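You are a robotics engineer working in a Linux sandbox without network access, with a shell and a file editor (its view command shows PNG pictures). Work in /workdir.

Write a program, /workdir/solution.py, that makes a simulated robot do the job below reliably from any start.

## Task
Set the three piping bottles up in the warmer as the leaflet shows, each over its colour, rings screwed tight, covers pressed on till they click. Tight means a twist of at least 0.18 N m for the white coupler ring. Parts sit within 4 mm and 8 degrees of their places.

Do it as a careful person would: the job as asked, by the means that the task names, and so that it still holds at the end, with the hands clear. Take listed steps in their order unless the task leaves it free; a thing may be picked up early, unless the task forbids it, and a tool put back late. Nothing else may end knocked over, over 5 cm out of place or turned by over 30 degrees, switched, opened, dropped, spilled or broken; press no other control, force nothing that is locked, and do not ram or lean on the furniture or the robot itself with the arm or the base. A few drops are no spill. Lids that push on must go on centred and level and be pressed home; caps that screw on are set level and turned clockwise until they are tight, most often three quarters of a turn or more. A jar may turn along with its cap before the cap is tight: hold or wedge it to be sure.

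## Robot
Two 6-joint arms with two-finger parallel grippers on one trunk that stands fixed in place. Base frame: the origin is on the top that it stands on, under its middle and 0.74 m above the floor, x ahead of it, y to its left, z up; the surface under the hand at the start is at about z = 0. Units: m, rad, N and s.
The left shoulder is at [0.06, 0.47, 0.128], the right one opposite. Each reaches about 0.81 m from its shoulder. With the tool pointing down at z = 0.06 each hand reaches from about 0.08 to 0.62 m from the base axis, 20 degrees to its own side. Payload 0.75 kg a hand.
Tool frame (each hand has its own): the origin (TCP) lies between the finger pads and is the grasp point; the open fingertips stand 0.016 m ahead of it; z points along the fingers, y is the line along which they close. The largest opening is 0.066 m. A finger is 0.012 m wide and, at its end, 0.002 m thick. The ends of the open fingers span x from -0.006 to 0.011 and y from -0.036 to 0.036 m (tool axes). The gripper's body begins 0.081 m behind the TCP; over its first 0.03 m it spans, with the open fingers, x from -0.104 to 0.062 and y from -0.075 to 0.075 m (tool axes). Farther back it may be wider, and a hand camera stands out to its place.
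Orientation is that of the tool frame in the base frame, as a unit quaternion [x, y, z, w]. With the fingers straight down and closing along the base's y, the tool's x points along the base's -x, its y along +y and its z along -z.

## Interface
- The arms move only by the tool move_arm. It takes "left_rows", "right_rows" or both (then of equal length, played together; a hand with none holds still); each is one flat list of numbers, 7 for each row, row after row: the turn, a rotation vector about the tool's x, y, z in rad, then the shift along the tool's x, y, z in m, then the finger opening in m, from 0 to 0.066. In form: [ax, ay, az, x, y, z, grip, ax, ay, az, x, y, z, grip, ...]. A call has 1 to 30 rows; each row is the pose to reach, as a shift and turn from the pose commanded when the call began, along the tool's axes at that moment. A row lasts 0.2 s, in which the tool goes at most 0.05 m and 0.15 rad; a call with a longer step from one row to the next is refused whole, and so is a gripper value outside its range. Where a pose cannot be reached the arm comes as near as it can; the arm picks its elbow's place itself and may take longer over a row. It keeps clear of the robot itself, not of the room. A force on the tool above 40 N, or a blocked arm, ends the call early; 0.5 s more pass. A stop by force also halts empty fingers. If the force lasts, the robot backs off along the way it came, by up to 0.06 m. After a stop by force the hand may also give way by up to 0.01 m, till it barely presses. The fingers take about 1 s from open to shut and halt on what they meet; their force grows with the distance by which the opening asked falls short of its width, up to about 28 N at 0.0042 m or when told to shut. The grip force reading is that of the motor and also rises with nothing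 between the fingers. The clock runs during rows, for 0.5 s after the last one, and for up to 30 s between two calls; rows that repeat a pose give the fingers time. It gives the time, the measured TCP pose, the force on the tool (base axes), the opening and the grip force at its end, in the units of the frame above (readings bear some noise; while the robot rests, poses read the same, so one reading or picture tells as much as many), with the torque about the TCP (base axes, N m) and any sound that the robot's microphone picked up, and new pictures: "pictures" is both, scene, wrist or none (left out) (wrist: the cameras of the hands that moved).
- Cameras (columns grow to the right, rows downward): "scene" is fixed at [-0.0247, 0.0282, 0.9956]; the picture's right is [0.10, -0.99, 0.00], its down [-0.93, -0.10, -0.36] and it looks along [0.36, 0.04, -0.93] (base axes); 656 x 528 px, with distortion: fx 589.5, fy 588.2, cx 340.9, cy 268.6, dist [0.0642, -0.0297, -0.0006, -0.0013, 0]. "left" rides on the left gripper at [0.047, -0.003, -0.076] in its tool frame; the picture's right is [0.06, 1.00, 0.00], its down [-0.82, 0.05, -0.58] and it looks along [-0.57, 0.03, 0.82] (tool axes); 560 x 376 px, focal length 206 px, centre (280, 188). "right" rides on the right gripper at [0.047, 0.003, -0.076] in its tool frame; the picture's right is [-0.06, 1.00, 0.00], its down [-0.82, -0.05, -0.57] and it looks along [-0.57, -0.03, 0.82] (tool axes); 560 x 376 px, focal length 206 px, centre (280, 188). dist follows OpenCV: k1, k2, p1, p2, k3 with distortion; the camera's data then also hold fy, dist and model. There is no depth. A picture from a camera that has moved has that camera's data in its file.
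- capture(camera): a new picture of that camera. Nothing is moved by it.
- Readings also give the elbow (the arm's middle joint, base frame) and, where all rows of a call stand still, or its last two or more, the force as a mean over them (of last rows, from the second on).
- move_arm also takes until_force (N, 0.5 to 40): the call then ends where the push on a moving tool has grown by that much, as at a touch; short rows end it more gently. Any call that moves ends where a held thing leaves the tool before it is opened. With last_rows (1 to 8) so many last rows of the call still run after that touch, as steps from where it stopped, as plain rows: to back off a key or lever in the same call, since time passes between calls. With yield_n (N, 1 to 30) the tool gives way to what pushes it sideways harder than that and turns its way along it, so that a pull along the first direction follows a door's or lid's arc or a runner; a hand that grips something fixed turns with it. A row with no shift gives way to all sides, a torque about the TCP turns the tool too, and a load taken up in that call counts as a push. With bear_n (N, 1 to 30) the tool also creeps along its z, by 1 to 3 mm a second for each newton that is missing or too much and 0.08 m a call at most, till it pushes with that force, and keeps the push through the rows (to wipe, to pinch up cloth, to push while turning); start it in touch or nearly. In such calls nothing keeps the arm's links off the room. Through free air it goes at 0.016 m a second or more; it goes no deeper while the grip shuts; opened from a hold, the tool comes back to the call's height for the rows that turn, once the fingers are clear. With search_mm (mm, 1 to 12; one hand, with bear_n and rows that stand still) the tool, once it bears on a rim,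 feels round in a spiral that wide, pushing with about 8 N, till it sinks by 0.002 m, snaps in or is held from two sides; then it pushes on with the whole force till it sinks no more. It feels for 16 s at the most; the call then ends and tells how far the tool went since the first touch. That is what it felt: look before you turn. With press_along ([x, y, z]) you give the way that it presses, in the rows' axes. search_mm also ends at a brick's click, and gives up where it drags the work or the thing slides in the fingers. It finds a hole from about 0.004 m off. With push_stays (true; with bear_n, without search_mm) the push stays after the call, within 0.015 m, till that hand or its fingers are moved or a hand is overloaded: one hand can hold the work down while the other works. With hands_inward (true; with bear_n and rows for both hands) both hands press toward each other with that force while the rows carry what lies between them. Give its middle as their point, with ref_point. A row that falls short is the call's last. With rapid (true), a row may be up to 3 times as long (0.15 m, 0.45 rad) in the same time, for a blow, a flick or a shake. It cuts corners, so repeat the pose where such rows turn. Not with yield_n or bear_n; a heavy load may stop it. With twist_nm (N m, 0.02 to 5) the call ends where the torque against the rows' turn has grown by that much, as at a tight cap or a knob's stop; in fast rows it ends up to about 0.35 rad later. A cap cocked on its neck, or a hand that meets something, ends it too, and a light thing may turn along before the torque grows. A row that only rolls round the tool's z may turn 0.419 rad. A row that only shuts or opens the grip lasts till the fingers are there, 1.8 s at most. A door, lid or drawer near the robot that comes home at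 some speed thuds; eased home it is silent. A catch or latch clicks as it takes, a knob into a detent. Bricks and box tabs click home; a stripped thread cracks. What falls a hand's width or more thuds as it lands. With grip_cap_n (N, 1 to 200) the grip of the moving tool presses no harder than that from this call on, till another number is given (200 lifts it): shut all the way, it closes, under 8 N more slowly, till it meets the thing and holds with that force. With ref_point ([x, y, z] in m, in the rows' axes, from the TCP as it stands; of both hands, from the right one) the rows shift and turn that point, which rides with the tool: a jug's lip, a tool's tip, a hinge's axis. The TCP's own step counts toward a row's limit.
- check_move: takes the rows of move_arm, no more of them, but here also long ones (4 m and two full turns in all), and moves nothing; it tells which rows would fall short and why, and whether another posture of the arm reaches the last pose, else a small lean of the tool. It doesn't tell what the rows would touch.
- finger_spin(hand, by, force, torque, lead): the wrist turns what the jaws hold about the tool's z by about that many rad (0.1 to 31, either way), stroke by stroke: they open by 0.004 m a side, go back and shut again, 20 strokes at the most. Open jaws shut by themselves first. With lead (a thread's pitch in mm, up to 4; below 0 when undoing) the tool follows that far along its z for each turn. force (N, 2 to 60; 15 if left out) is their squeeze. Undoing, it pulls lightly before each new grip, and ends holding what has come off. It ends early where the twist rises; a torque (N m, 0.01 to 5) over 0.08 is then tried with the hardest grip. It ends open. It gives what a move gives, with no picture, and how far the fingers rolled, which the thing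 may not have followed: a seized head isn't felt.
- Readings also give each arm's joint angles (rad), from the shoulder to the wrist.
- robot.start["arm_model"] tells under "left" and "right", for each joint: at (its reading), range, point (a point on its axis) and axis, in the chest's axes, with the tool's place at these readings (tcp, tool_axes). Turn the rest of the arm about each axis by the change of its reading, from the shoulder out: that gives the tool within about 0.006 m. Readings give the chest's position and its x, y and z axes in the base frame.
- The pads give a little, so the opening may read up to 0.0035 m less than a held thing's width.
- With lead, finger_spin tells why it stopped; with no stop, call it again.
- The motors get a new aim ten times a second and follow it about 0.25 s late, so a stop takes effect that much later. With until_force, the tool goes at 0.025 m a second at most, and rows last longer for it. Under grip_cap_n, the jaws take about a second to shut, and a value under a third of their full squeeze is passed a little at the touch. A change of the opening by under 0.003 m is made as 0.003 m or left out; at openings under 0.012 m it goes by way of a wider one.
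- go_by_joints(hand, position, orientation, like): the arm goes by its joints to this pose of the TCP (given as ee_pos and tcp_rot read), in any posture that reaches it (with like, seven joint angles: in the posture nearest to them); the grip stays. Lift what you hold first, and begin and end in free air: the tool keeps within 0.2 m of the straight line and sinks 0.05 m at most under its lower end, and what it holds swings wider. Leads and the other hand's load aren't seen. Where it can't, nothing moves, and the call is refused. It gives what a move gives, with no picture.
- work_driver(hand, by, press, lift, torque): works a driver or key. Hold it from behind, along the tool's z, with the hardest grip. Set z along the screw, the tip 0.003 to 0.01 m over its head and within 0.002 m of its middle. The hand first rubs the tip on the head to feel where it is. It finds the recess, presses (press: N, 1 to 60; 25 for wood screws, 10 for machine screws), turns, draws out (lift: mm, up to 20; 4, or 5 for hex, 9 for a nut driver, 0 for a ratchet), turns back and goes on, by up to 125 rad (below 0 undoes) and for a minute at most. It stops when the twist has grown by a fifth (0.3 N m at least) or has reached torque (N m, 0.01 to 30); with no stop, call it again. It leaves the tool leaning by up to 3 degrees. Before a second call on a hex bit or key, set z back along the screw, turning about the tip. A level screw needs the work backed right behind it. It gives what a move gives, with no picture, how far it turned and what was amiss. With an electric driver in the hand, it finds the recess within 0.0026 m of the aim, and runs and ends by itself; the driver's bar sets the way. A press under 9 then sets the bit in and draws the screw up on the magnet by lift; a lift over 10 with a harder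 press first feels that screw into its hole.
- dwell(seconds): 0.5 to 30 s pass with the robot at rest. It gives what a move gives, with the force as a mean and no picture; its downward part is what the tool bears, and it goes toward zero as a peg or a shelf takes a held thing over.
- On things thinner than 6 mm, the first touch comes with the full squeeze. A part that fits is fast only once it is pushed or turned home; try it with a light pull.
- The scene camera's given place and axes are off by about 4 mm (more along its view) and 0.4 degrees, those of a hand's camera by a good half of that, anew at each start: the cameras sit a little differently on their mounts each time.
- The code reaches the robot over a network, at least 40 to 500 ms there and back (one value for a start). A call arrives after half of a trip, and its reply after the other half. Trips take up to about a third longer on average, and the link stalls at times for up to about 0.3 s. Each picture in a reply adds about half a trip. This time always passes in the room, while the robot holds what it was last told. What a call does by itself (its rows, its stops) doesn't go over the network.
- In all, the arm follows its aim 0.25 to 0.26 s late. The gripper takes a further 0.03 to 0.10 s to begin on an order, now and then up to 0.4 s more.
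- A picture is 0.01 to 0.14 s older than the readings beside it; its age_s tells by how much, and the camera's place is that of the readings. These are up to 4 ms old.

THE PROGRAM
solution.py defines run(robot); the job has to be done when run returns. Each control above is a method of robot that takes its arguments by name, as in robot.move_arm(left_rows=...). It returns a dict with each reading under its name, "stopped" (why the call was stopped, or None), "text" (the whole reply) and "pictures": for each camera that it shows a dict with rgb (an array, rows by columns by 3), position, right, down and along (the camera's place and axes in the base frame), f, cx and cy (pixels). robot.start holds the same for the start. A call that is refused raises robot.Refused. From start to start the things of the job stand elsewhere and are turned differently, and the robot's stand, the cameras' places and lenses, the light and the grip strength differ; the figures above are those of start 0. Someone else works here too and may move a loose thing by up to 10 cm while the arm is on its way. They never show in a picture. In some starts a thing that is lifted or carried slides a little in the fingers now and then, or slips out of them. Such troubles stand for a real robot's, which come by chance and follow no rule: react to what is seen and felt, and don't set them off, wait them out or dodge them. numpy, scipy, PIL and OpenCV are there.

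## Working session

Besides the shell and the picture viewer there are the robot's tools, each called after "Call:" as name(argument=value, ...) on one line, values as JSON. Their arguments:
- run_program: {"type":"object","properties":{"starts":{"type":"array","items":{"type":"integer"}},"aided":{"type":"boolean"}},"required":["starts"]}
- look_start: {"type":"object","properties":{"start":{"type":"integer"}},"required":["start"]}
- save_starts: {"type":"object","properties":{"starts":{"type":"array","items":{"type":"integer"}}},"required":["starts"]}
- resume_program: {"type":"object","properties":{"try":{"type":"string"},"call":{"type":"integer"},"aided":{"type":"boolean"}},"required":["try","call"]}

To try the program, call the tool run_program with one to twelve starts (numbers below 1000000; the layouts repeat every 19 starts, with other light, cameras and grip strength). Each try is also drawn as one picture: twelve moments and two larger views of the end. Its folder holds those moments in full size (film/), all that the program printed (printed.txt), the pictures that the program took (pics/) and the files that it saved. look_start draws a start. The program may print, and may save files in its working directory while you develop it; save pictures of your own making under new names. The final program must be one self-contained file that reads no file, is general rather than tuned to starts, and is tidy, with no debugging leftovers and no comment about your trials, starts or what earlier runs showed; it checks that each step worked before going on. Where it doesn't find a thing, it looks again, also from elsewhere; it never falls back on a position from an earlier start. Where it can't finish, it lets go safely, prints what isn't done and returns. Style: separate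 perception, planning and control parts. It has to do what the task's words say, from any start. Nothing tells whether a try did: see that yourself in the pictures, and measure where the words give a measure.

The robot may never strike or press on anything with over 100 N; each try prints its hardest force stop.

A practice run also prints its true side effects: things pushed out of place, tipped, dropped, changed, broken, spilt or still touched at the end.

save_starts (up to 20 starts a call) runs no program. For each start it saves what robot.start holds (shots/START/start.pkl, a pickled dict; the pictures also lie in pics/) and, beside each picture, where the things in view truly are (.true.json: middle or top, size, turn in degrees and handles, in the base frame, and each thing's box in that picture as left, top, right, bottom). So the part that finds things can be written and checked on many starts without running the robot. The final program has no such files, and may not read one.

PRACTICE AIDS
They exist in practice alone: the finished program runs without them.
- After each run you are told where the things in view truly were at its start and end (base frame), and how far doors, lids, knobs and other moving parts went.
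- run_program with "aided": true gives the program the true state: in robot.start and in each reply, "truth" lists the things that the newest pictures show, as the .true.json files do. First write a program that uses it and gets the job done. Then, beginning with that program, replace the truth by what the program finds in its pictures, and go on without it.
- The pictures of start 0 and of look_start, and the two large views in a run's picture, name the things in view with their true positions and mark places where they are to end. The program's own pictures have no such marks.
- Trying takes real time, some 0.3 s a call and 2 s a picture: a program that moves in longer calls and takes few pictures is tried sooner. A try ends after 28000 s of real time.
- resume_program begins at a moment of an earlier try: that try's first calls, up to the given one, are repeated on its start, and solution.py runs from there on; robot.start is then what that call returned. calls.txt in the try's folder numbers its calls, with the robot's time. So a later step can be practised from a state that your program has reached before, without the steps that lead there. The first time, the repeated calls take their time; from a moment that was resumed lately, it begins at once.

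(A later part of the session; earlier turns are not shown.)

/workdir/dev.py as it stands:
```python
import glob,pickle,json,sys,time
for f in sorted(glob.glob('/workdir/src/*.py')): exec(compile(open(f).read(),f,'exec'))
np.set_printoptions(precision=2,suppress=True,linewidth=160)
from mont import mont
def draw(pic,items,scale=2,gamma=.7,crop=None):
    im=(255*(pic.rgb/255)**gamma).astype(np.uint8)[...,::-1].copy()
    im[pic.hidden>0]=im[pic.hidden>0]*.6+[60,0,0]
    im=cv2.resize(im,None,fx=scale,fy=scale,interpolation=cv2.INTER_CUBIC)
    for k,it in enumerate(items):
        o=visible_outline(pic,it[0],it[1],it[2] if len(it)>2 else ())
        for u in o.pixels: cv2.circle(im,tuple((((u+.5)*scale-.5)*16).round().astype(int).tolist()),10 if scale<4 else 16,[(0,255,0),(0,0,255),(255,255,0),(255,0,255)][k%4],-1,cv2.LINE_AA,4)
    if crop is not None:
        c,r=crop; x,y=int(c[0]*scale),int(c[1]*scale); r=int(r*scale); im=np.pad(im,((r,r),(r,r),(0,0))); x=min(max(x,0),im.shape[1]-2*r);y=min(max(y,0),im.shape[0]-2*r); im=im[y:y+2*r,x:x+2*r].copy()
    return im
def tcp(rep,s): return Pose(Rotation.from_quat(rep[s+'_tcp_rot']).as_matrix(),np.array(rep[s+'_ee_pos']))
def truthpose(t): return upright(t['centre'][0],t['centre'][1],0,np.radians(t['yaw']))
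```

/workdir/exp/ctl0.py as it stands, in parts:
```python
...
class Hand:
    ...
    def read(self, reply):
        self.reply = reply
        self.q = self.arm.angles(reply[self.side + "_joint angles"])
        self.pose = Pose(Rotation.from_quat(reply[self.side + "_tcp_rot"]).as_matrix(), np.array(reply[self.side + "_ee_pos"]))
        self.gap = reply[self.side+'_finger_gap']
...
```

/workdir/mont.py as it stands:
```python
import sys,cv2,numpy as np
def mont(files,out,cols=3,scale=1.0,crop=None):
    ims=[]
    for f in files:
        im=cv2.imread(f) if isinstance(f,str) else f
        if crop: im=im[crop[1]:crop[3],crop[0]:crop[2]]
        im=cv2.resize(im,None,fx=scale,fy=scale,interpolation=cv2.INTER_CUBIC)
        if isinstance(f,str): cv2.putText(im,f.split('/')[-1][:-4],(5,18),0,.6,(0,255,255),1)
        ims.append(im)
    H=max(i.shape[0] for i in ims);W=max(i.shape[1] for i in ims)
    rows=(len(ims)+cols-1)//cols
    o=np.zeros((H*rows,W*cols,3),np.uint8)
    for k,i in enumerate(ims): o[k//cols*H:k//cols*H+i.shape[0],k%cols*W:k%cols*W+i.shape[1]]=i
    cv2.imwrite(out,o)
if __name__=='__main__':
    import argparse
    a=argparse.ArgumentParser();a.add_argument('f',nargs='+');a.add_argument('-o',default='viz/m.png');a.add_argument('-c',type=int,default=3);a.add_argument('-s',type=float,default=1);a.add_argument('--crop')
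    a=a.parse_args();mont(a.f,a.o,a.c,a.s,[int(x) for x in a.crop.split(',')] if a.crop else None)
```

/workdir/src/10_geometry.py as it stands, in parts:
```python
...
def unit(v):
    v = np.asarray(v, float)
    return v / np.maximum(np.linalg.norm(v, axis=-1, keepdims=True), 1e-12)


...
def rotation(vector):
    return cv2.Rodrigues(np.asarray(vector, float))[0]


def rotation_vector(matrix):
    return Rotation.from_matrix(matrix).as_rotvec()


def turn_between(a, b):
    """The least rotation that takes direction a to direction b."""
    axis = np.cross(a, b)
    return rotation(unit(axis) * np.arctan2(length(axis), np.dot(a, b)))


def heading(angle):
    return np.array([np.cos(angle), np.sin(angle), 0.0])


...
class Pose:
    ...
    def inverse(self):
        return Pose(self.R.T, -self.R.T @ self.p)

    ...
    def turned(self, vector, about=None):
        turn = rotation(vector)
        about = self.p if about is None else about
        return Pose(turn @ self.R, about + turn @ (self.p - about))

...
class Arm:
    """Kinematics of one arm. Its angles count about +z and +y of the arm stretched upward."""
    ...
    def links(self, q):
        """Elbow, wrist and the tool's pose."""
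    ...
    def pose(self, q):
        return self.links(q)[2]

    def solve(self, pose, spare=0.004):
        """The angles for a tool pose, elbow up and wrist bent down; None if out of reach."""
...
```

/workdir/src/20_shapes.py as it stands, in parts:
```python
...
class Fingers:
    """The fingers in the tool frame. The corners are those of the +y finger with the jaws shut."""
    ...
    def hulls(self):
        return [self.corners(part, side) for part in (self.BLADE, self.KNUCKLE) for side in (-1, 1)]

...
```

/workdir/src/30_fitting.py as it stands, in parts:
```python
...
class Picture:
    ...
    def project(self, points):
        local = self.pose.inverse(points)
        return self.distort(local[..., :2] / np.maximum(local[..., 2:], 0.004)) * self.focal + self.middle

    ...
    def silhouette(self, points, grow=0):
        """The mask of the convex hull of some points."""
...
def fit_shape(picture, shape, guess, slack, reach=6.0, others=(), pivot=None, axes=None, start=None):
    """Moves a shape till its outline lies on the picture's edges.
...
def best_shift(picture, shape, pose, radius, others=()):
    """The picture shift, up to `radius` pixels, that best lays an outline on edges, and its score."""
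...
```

View /workdir/viz/m.png

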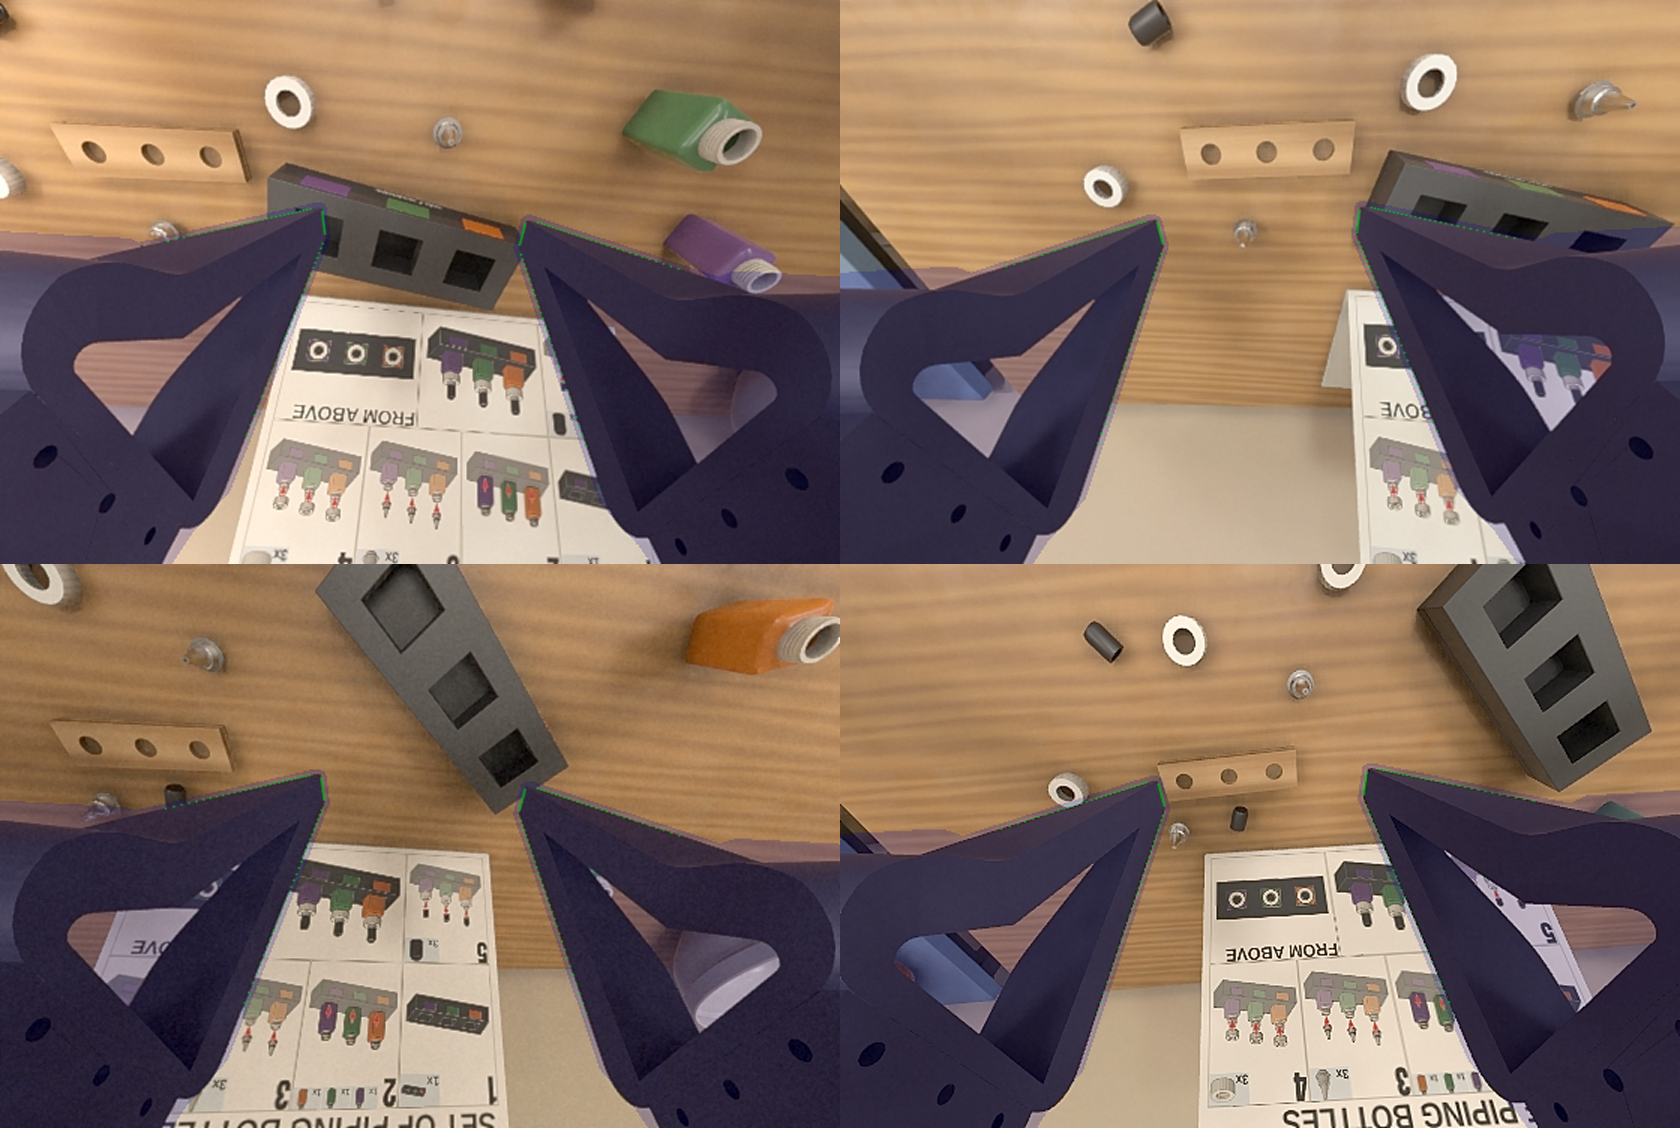

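```bash
cd /workdir; cat > /tmp/t.py <<'EOF'
exec(open('/workdir/dev.py').read())
I=Pose(np.eye(3),np.zeros(3));D={};ims=[]
for s in (0,3,5,9):
  L=pickle.load(open(f'runs/005_start{s}/log.pkl','rb'));st=pickle.load(open(f'shots/{s}/start.pkl','rb'))
  W=truthpose([t for t in L[0]['rep']['truth'] if 'warmer' in t['name']][0]) if 0 else truthpose(json.load(open(f'shots/{s}/pics/000_scene.true.json'))['things'][0])
  for h in ('left','right'):
    pic=Picture(st['pictures'][h]);T=tcp(st,h);pic.pose=T.inverse@pic.pose;given=pic.pose
    F=Fingers(st[h+'_finger_gap']);f=fit_shape(pic,F,I,[.002]*3+[.003]*3,reach=10,pivot=given.p);fix=f.pose.inverse
    D[s,h]=[]
    for l in L:
        if l['side']!=h or not l['tag'].startswith('cal') or h not in l['rep']['pictures']: continue
        rep=l['rep'];pic=Picture(rep['pictures'][h]);T=pic.pose@given.inverse;pic.pose=T@fix@given
        for hull in F.hulls(): pic.hidden|=pic.silhouette(T(hull),3)
        t0=time.time()
        sh,sc=best_shift(pic,WARMER,W,25)
        c=W(Z*.04);u=pic.project(c);turn=turn_between(pic.ray(u),pic.ray(u+sh))
        f=fit_shape(pic,WARMER,W,[.01]*3+[.06]*3,reach=8,pivot=T.p,start=W.turned(rotation_vector(turn),pic.pose.p))
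        true=W@f.pose.inverse@T
        e=np.r_[(true.p-T.p)*1e3,np.degrees(rotation_vector(true.R@T.R.T))]
        D[s,h].append(dict(q=l['q'],T=(T.R,T.p),true=(true.R,true.p),score=f.score,info=f.information,lag=l['lag'],q0=l['q0'],tag=l['tag']))
        if s in(0,5) and h=='left' and (l['tag']=='cal' or s==0 and len(D[s,h])<10): print(s,h[0],l['tag'][-3:],l['q'],e,'%.2f %d'%(f.score,f.count),'%.2fs'%(time.time()-t0))
        if f.score<.6: ims.append(draw(pic,[(WARMER,f.pose)],1))
pickle.dump(D,open('cal.pkl','wb'));print(len(ims),sum(map(len,D.values())))
if ims: mont(ims[:9],'viz/m.png',3)
EOF
python3 /tmp/t.py
```

```text
0 l cal [-0.73  0.19  1.54 -0.1   1.07 -2.06] [ 0.74 -3.04  3.21  0.72 -0.73 -0.83] 0.84 319 0.06s
0 l cal [-0.78  0.64  0.85  0.    1.65 -1.97] [ 0.88 -3.11  1.08  0.81 -0.54 -0.71] 0.88 237 0.08s
0 l cal [-0.8   0.21  1.34 -0.03  1.34 -1.46] [ 1.27 -3.35  4.08  0.67 -0.77 -0.59] 0.91 329 0.05s
0 l cal [-1.12  0.19  1.43  0.38  1.38 -1.22] [-0.85 -3.62  5.4  -0.04 -0.87 -0.96] 0.89 371 0.05s
0 l all [-1.11  0.2   1.41  0.38  1.38 -1.22] [-0.8  -3.45  5.39 -0.04 -0.88 -0.96] 0.89 371 0.05s
0 l all [-1.11  0.19  1.43  0.38  1.37 -1.22] [-0.51 -3.63  5.49 -0.04 -0.86 -0.96] 0.89 372 0.05s
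0 l all [-1.11  0.19  1.43  0.38  1.36 -1.22] [-0.68 -3.25  5.56 -0.14 -0.85 -1.01] 0.89 370 0.04s
0 l all [-1.12  0.2   1.43  0.38  1.37 -1.23] [-0.92 -4.03  5.39 -0.05 -0.89 -0.96] 0.88 369 0.05s
0 l all [-1.11  0.2   1.49  0.38  1.31 -1.25] [-1.29 -3.97  5.23 -0.04 -0.93 -1.02] 0.88 357 0.05s
0 l cal [-0.55  0.33  1.15 -0.34  1.55 -1.07] [ 2.4  -2.78  2.26  1.13 -0.23 -0.3 ] 0.89 346 0.08s
0 l cal [-0.82  0.6   0.68 -0.    1.86 -0.91] [-1.03 -2.92  2.12  0.39 -1.14 -0.39] 0.87 361 0.05s
0 l cal [-1.06  0.03  1.73  0.41  1.1  -0.43] [-0.75 -1.56  5.56 -0.51 -0.79 -1.41] 0.91 357 0.05s
0 l cal [-0.76  0.55  0.9  -0.01  1.69  0.09] [-0.76 -0.27  1.58 -0.2  -1.24 -0.62] 0.86 325 0.05s
0 l cal [-0.92  0.39  1.25  0.23  1.41  0.4 ] [-0.03 -1.58  4.35 -0.18 -0.61 -1.02] 0.90 281 0.04s
0 l cal [-0.73  0.58  0.57 -0.    1.99  0.47] [ 2.59  0.84  1.54 -0.36 -0.08 -0.22] 0.91 352 0.05s
0 l cal [-0.58  0.02  1.72 -0.26  1.08  0.68] [ 1.02  0.88  2.4   0.24 -0.67 -1.06] 0.87 361 0.06s
0 l cal [-0.42  0.04  1.55 -0.35  1.34  1.03] [ 1.07  1.61 -0.04  0.26 -0.64 -0.79] 0.89 398 0.08s
0 l cal [-0.75  0.63  0.78  0.01  1.74  1.36] [ 2.13 -0.9   0.38 -0.11  0.31 -0.57] 0.73 248 0.04s
0 l cal [-0.43 -0.    1.7  -0.38  1.15  1.52] [-0.14  1.36 -0.24  0.31 -0.94 -0.92] 0.89 376 0.05s
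0 l cal [-0.24  0.02  1.94 -0.78  1.02  1.54] [-1.67  0.81 -1.11  0.79 -0.8  -1.04] 0.89 392 0.05s
0 l cal [-0.75  0.66  0.74  0.    1.74  1.71] [-2.49  0.56  2.64 -0.37 -1.77 -0.52] 0.72 259 0.05s
0 l cal [-0.7   0.26  1.39 -0.05  1.25  1.78] [ 2.85  0.27  2.6   0.05  0.09 -0.96] 0.88 266 0.05s
0 l cal [-0.84  0.13  1.37  0.16  1.33  1.87] [ 2.74  0.4   3.78 -0.31 -0.28 -0.78] 0.91 378 0.04s
0 l cal [-0.91  0.47  1.12  0.24  1.45  1.93] [ 0.56 -1.77  3.71  0.01 -0.48 -0.9 ] 0.91 263 0.05s
0 l cal [-0.76  0.1   1.38  0.05  1.32  2.2 ] [ 3.82  0.52  3.38 -0.   -0.07 -0.76] 0.90 300 0.04s
0 l cal [-0.75  0.68  0.7  -0.    1.76  2.42] [-0.84 -0.46  1.84 -0.04 -1.12 -0.45] 0.69 349 0.05s
0 l cal [-0.86  0.35  1.28  0.15  1.32  2.49] [ 1.26 -1.35  3.53  0.07 -0.46 -0.92] 0.88 274 0.04s
5 l cal [-1.02  0.04  1.78  0.02  0.98 -2.38] [-2.05 -7.16  3.79 -0.55 -2.93 -1.95] 0.91 292 0.04s
5 l cal [-0.73  0.52  1.01 -0.35  1.69 -2.22] [ 6.05 -6.45 -7.06  0.46 -0.02 -0.97] 0.73 302 0.04s
5 l cal [-1.    0.45  1.22 -0.    1.5  -2.17] [ 1.3  -7.86  1.13 -0.5  -1.58 -1.51] 0.94 224 0.04s
5 l cal [-0.77  0.07  1.52 -0.31  1.38 -1.26] [ 1.65 -3.29 -0.29 -0.14 -2.44 -0.71] 0.92 284 0.04s
5 l cal [-1.04  0.37  1.08  0.01  1.7  -1.13] [-0.82 -6.66  1.39 -0.76 -2.6  -1.09] 0.90 368 0.05s
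5 l cal [-1.1   0.78  0.55  0.13  2.04 -1.08] [-3.14 -7.76  0.21 -0.67 -2.84 -1.16] 0.92 355 0.05s
5 l cal [-0.87  0.62  0.91 -0.18  1.78 -0.82] [ 0.2  -5.3  -2.05 -0.32 -2.29 -0.86] 0.84 261 0.04s
5 l cal [-0.74  0.36  1.3  -0.35  1.52 -0.65] [-1.04 -3.71 -1.69  0.11 -3.11 -0.82] 0.77 268 0.04s
5 l cal [-1.    0.34  1.22  0.01  1.58 -0.13] [ 1.71 -4.03  1.2  -1.08 -1.94 -1.35] 0.92 246 0.04s
5 l cal [-0.97  0.29  1.01 -0.    1.82  0.24] [ 1.69 -3.72  1.49 -0.9  -2.33 -0.8 ] 0.90 274 0.04s
5 l cal [-0.88 -0.19  1.95 -0.13  0.99  0.34] [ 0.33 -1.82  2.34 -0.58 -2.77 -1.42] 0.93 275 0.04s
5 l cal [-0.68 -0.23  1.83 -0.28  1.24  0.77] [ 3.18 -0.11  0.52  0.14 -2.62 -0.85] 0.85 315 0.04s
5 l cal [-0.96  0.38  1.19 -0.    1.57  1.16] [-2.69 -5.53  1.94 -0.37 -4.21 -1.35] 0.74 258 0.04s
5 l cal [-0.7  -0.27  1.96 -0.28  1.05  1.23] [ 2.03 -0.79  1.48  0.13 -2.9  -1.09] 0.82 323 0.04s
5 l cal [-0.48 -0.3   2.27 -0.76  0.86  1.36] [-0.07  2.21 -2.86  1.36 -2.49 -0.76] 0.82 317 0.04s
5 l cal [-0.96  0.41  1.18 -0.    1.56  1.5 ] [-0.01 -5.45  1.09 -0.51 -3.25 -1.42] 0.72 335 0.04s
5 l cal [-0.95  0.07  1.63  0.02  1.19  1.52] [ 1.14 -3.07  2.32 -1.18 -2.56 -1.66] 0.80 285 0.04s
5 l cal [-1.14 -0.02  1.56  0.25  1.34  1.56] [ 1.34 -5.18  4.8  -1.28 -2.31 -1.84] 0.91 292 0.04s
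5 l cal [-1.04 -0.07  1.57  0.15  1.3   1.9 ] [ 1.85 -3.83  4.34 -1.29 -2.52 -1.44] 0.88 279 0.04s
5 l cal [-0.96  0.44  1.11 -0.01  1.58  2.21] [-0.12 -6.94  1.3  -0.18 -3.18 -1.4 ] 0.75 336 0.05s
5 l cal [-1.11  0.22  1.45  0.2   1.3   2.23] [ 1.52 -8.4   4.53 -0.75 -1.81 -2.02] 0.92 258 0.04s
5 l cal [-0.95  0.48  0.97 -0.    1.69  2.51] [ 2.55 -6.98  1.05 -0.43 -2.17 -1.19] 0.74 332 0.05s
0 220
```

```bash
cd /workdir; cat > /tmp/t.py <<'EOF'
exec(open('/workdir/dev.py').read())
D=pickle.load(open('cal.pkl','rb'))
def feats(arm,q,T,d,which):
    e,w,P=arm.links(q);out=heading(q[0]);side=np.cross(Z,out);fore=unit(w-e)
    ax=[Z,side,side,fore,rotation(fore*q[3])@side,P.R[:,2]];pt=[arm.shoulder,arm.shoulder,e,w,w,w]
    J=np.array([np.r_[np.cross(a,T.p-p),a] for a,p in zip(ax,pt)]).T
    cols=[]
    if 'j' in which: cols+=[(J[:,i]*.01,'o%d'%i) for i in range(6)]
    if 'g' in which:
        com=w+P.R[:,2]*.08
        ms=[((e+arm.shoulder)/2,.8,1),((e+w)/2,.8,2),(com,.9,5)]
        for i in (1,2,3,4):
            tau=sum(np.cross(c-pt[i],-Z*m*9.8)@ax[i] for c,m,k in ms if k>=i); cols.append((J[:,i]*tau*.005,'g%d'%i))
    if 't' in which:
        cols+=[(np.r_[T.R[:,i]*.001,0,0,0],'t%d'%i) for i in range(3)]+[(np.r_[0,0,0,T.R[:,i]*.01],'r%d'%i) for i in range(3)]
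    if 'w' in which:
        cols+=[(np.r_[np.eye(3)[i]*.001,0,0,0],'w%d'%i) for i in range(3)]+[(np.r_[np.cross(Z,T.p-[.3,.1,0]),Z]*.005,'wy')]
    if 'R' in which: cols+=[(np.r_[0,0,0,np.eye(3)[i]*.01],'R%d'%i) for i in range(3)]
    if 'A' in which: cols+=[(np.r_[0,0,0,ax[i]]*.01,'A%d'%i) for i in range(1,6)]
    if 'b' in which: cols+=[(J[:,i]*np.sign(d['lag'][i])*.002,'b%d'%i) for i in range(6)]
    return np.array([c[0] for c in cols]).T,[c[1] for c in cols]
for (s,h),L in D.items():
  if h!='left': continue
  arm=Arm(pickle.load(open(f'shots/{s}/start.pkl','rb')),h)
  for which in ('jw','jgw','jtw','jgtw','jgtwb','jgtwRb'):
    A=[];b=[];raw=[]
    for d in L:
        if d['score']<.8: continue
        T=Pose(*d['T']);t=Pose(*d['true']);e=np.r_[t.p-T.p,rotation_vector(t.R@T.R.T)]
        F,names=feats(arm,d['q'],T,d,which)
        C=np.linalg.inv(d['info'])+np.diag([.0004]*3+[.001]*3)**2;Wt=np.linalg.cholesky(np.linalg.inv(C)).T
        A.append(Wt@F);b.append(Wt@e);raw.append((F,e))
    A=np.vstack(A);b=np.concatenate(b);x=np.linalg.solve(A.T@A+np.eye(A.shape[1])/4,A.T@b)
    r=np.array([e-F@x for F,e in raw])
    print(s,which,'chi %.2f'%np.std(A@x-b),np.std(r[:,:3],0)*1e3,np.degrees(np.std(r[:,3:],0)),' '.join('%s=%.1f'%z for z in zip(names,x)) if which in('jgtwb',) else '')
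EOF
python3 /tmp/t.py
```

```text
0 jw chi 1.40 [1.52 1.39 0.94] [0.32 0.4  0.11] 
0 jgw chi 1.36 [1.48 1.4  0.92] [0.33 0.4  0.11] 
0 jtw chi 1.16 [1.53 1.09 0.91] [0.28 0.4  0.09] 
0 jgtw chi 1.11 [1.4  1.11 0.92] [0.25 0.37 0.08] 
0 jgtwb chi 1.11 [1.4  1.11 0.92] [0.25 0.37 0.08] o0=-1.1 o1=-0.2 o2=0.8 o3=1.8 o4=-0.8 o5=-0.4 g1=0.1 g2=-0.5 g3=2.0 g4=0.1 t0=0.9 t1=-0.7 t2=-0.9 r0=0.1 r1=-0.4 r2=-0.5 w0=-0.2 w1=1.5 w2=3.0 wy=-2.0 b0=-0.0 b1=0.0 b2=0.0 b3=-0.1 b4=0.0 b5=0.0
0 jgtwRb chi 0.80 [1.36 0.87 0.68] [0.19 0.35 0.07] 
3 jw chi 1.41 [1.35 1.2  0.7 ] [0.38 0.28 0.12] 
3 jgw chi 1.21 [1.28 1.12 0.61] [0.37 0.3  0.11] 
3 jtw chi 0.80 [0.64 0.95 0.53] [0.34 0.2  0.09] 
3 jgtw chi 0.77 [0.62 0.94 0.55] [0.34 0.21 0.1 ] 
3 jgtwb chi 0.75 [0.65 0.95 0.54] [0.34 0.2  0.1 ] o0=-1.2 o1=-0.3 o2=0.6 o3=6.1 o4=2.8 o5=-0.9 g1=0.0 g2=-0.2 g3=0.6 g4=0.2 t0=1.5 t1=-0.5 t2=-1.4 r0=0.1 r1=-0.6 r2=-1.1 w0=4.1 w1=-4.0 w2=-0.6 wy=-3.4 b0=0.0 b1=0.0 b2=0.0 b3=-0.3 b4=0.1 b5=0.0
3 jgtwRb chi 0.73 [0.64 0.94 0.53] [0.34 0.2  0.09] 
5 jw chi 0.99 [0.96 1.22 0.39] [0.21 0.31 0.04] 
5 jgw chi 0.95 [0.92 1.23 0.38] [0.2  0.3  0.04] 
5 jtw chi 0.61 [0.79 0.57 0.45] [0.17 0.3  0.04] 
5 jgtw chi 0.58 [0.77 0.55 0.42] [0.16 0.29 0.04] 
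5 jgtwb chi 0.57 [0.78 0.55 0.43] [0.16 0.29 0.04] o0=-2.2 o1=-1.0 o2=0.7 o3=3.5 o4=-3.7 o5=0.1 g1=0.1 g2=-0.0 g3=0.7 g4=-0.8 t0=1.5 t1=0.2 t2=-1.7 r0=0.0 r1=-0.3 r2=0.2 w0=-0.6 w1=0.0 w2=-0.7 wy=0.1 b0=0.0 b1=-0.1 b2=-0.1 b3=-0.0 b4=-0.1 b5=-0.0
5 jgtwRb chi 0.53 [0.78 0.52 0.42] [0.16 0.29 0.04] 
9 jw chi 1.16 [1.41 0.91 0.79] [0.2  0.38 0.07] 
9 jgw chi 1.05 [1.3  0.94 0.63] [0.21 0.37 0.06] 
9 jtw chi 0.76 [0.69 0.69 0.7 ] [0.24 0.2  0.06] 
9 jgtw chi 0.71 [0.7  0.72 0.61] [0.24 0.21 0.05] 
9 jgtwb chi 0.70 [0.7  0.71 0.61] [0.24 0.21 0.05] o0=-0.1 o1=-0.3 o2=-0.5 o3=0.9 o4=-0.4 o5=0.7 g1=0.1 g2=0.3 g3=-1.3 g4=0.2 t0=1.2 t1=0.3 t2=-1.6 r0=0.0 r1=-0.5 r2=0.6 w0=-0.1 w1=-0.2 w2=0.6 wy=0.3 b0=0.0 b1=-0.1 b2=0.0 b3=-0.1 b4=-0.0 b5=-0.1
9 jgtwRb chi 0.68 [0.74 0.67 0.62] [0.22 0.22 0.05] 
```

```bash
cd /workdir; ls; cat src/10_geometry.py
```

```text
cal.pkl
dev.py
exp
mont.py
pics
runs
shots
solution.py
src
start0
viz
import itertools
from dataclasses import dataclass, field

import cv2
import numpy as np
from scipy.spatial.transform import Rotation

# ----------------------------------------------------------------------------
# Geometry
# ----------------------------------------------------------------------------
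X, Y, Z = np.eye(3)
TOOL_DOWN = np.diag([-1.0, 1.0, -1.0])


def unit(v):
    v = np.asarray(v, float)
    return v / np.maximum(np.linalg.norm(v, axis=-1, keepdims=True), 1e-12)


def length(v):
    return float(np.linalg.norm(v))


def wrap(angle, period=2 * np.pi):
    return (angle + period / 2) % period - period / 2


def rotation(vector):
    return cv2.Rodrigues(np.asarray(vector, float))[0]


def rotation_vector(matrix):
    return Rotation.from_matrix(matrix).as_rotvec()


def turn_between(a, b):
    """The least rotation that takes direction a to direction b."""
    axis = np.cross(a, b)
    return rotation(unit(axis) * np.arctan2(length(axis), np.dot(a, b)))


def heading(angle):
    return np.array([np.cos(angle), np.sin(angle), 0.0])


def tool_axes(yaw, pitch=0.0, roll=0.0):
    """Fingers down, the camera facing `yaw`; pitch leans them forward, roll to the left."""
    return rotation(Z * yaw) @ rotation(X * roll) @ rotation(-Y * pitch) @ TOOL_DOWN


@dataclass(frozen=True)
class Pose:
    R: np.ndarray
    p: np.ndarray

    def __matmul__(self, other):
        return Pose(self.R @ other.R, self.R @ other.p + self.p)

    def __call__(self, points):
        return np.asarray(points, float) @ self.R.T + self.p

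    @property
    def inverse(self):
        return Pose(self.R.T, -self.R.T @ self.p)

    @property
    def yaw(self):
        return float(np.arctan2(self.R[1, 0], self.R[0, 0]))

    def shifted(self, offset):
        return Pose(self.R, self.p + offset)

    def turned(self, vector, about=None):
        turn = rotation(vector)
        about = self.p if about is None else about
        return Pose(turn @ self.R, about + turn @ (self.p - about))

    def toward(self, other, share):
        turn = rotation_vector(other.R @ self.R.T)
        return Pose(rotation(turn * share) @ self.R, self.p + (other.p - self.p) * share)

    def gap_to(self, other):
        return length(other.p - self.p), length(rotation_vector(other.R @ self.R.T))


def upright(x, y, z=0.0, yaw=0.0):
    return Pose(rotation(Z * yaw), np.array([x, y, z], float))


class Arm:
    """Kinematics of one arm. Its angles count about +z and +y of the arm stretched upward."""

    JOINTS = [0, 1, 3, 4, 5, 6]

    def __init__(self, start, side):
        model = start["arm_model"][side]
        at, points, axes, limits = (np.array(model[key], float)[self.JOINTS]
                                    for key in ("at", "point", "axis", "range"))
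        mirror = np.sign(axes[0, 2])
        self.signs = np.array([mirror, 1, 1, mirror, 1, mirror])
        self.limits = np.sort(limits * self.signs[:, None], axis=1)
        self.shoulder = points[1] + start["chest position"]
        upper = points[2] - points[1]
        self.upper = length(upper)
        self.crank = np.arccos(upper[2] / self.upper) * np.sign(
            upper @ heading(at[0] * mirror)) - at[1]
        self.fore = length(points[4] - points[2])
        self.hand = length(model["tcp"] - points[4])

    def angles(self, reading):
        return np.array(reading, float)[self.JOINTS] * self.signs

    def links(self, q):
        """Elbow, wrist and the tool's pose."""
        out, slope = heading(q[0]), q[1] + q[2]
        elbow = self.shoulder + self.upper * (
            out * np.sin(q[1] + self.crank) + Z * np.cos(q[1] + self.crank))
        wrist = elbow + self.fore * (out * np.sin(slope) + Z * np.cos(slope))
        axes = (rotation(Z * q[0]) @ rotation(Y * slope) @ rotation(Z * q[3])
                @ rotation(Y * q[4]) @ rotation(Z * q[5]))
        return elbow, wrist, Pose(axes, wrist + self.hand * axes[:, 2])

    def pose(self, q):
        return self.links(q)[2]

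    def solve(self, pose, spare=0.004):
        """The angles for a tool pose, elbow up and wrist bent down; None if out of reach."""
        v = pose.p - self.hand * pose.R[:, 2] - self.shoulder
        span = length(v)
        if not 0.17 < span < self.upper + self.fore - spare:
            return None
        swing = np.arctan2(v[1], v[0])
        bend = np.arccos((span ** 2 - self.upper ** 2 - self.fore ** 2)
                         / (2 * self.upper * self.fore))
        lean = np.arccos(v[2] / span) - np.arctan2(
            self.fore * np.sin(bend), self.upper + self.fore * np.cos(bend))
        rest = rotation(-Y * (lean + bend)) @ rotation(-Z * swing) @ pose.R
        q = np.array([swing, lean - self.crank, bend + self.crank,
                      np.arctan2(rest[1, 2], rest[0, 2]), np.arccos(np.clip(rest[2, 2], -1, 1)),
                      np.arctan2(rest[2, 1], -rest[2, 0])])
        inside = (q > self.limits[:, 0] + 0.03) & (q < self.limits[:, 1] - 0.03)
        return q if inside.all() and q[4] > 0.15 else None
```

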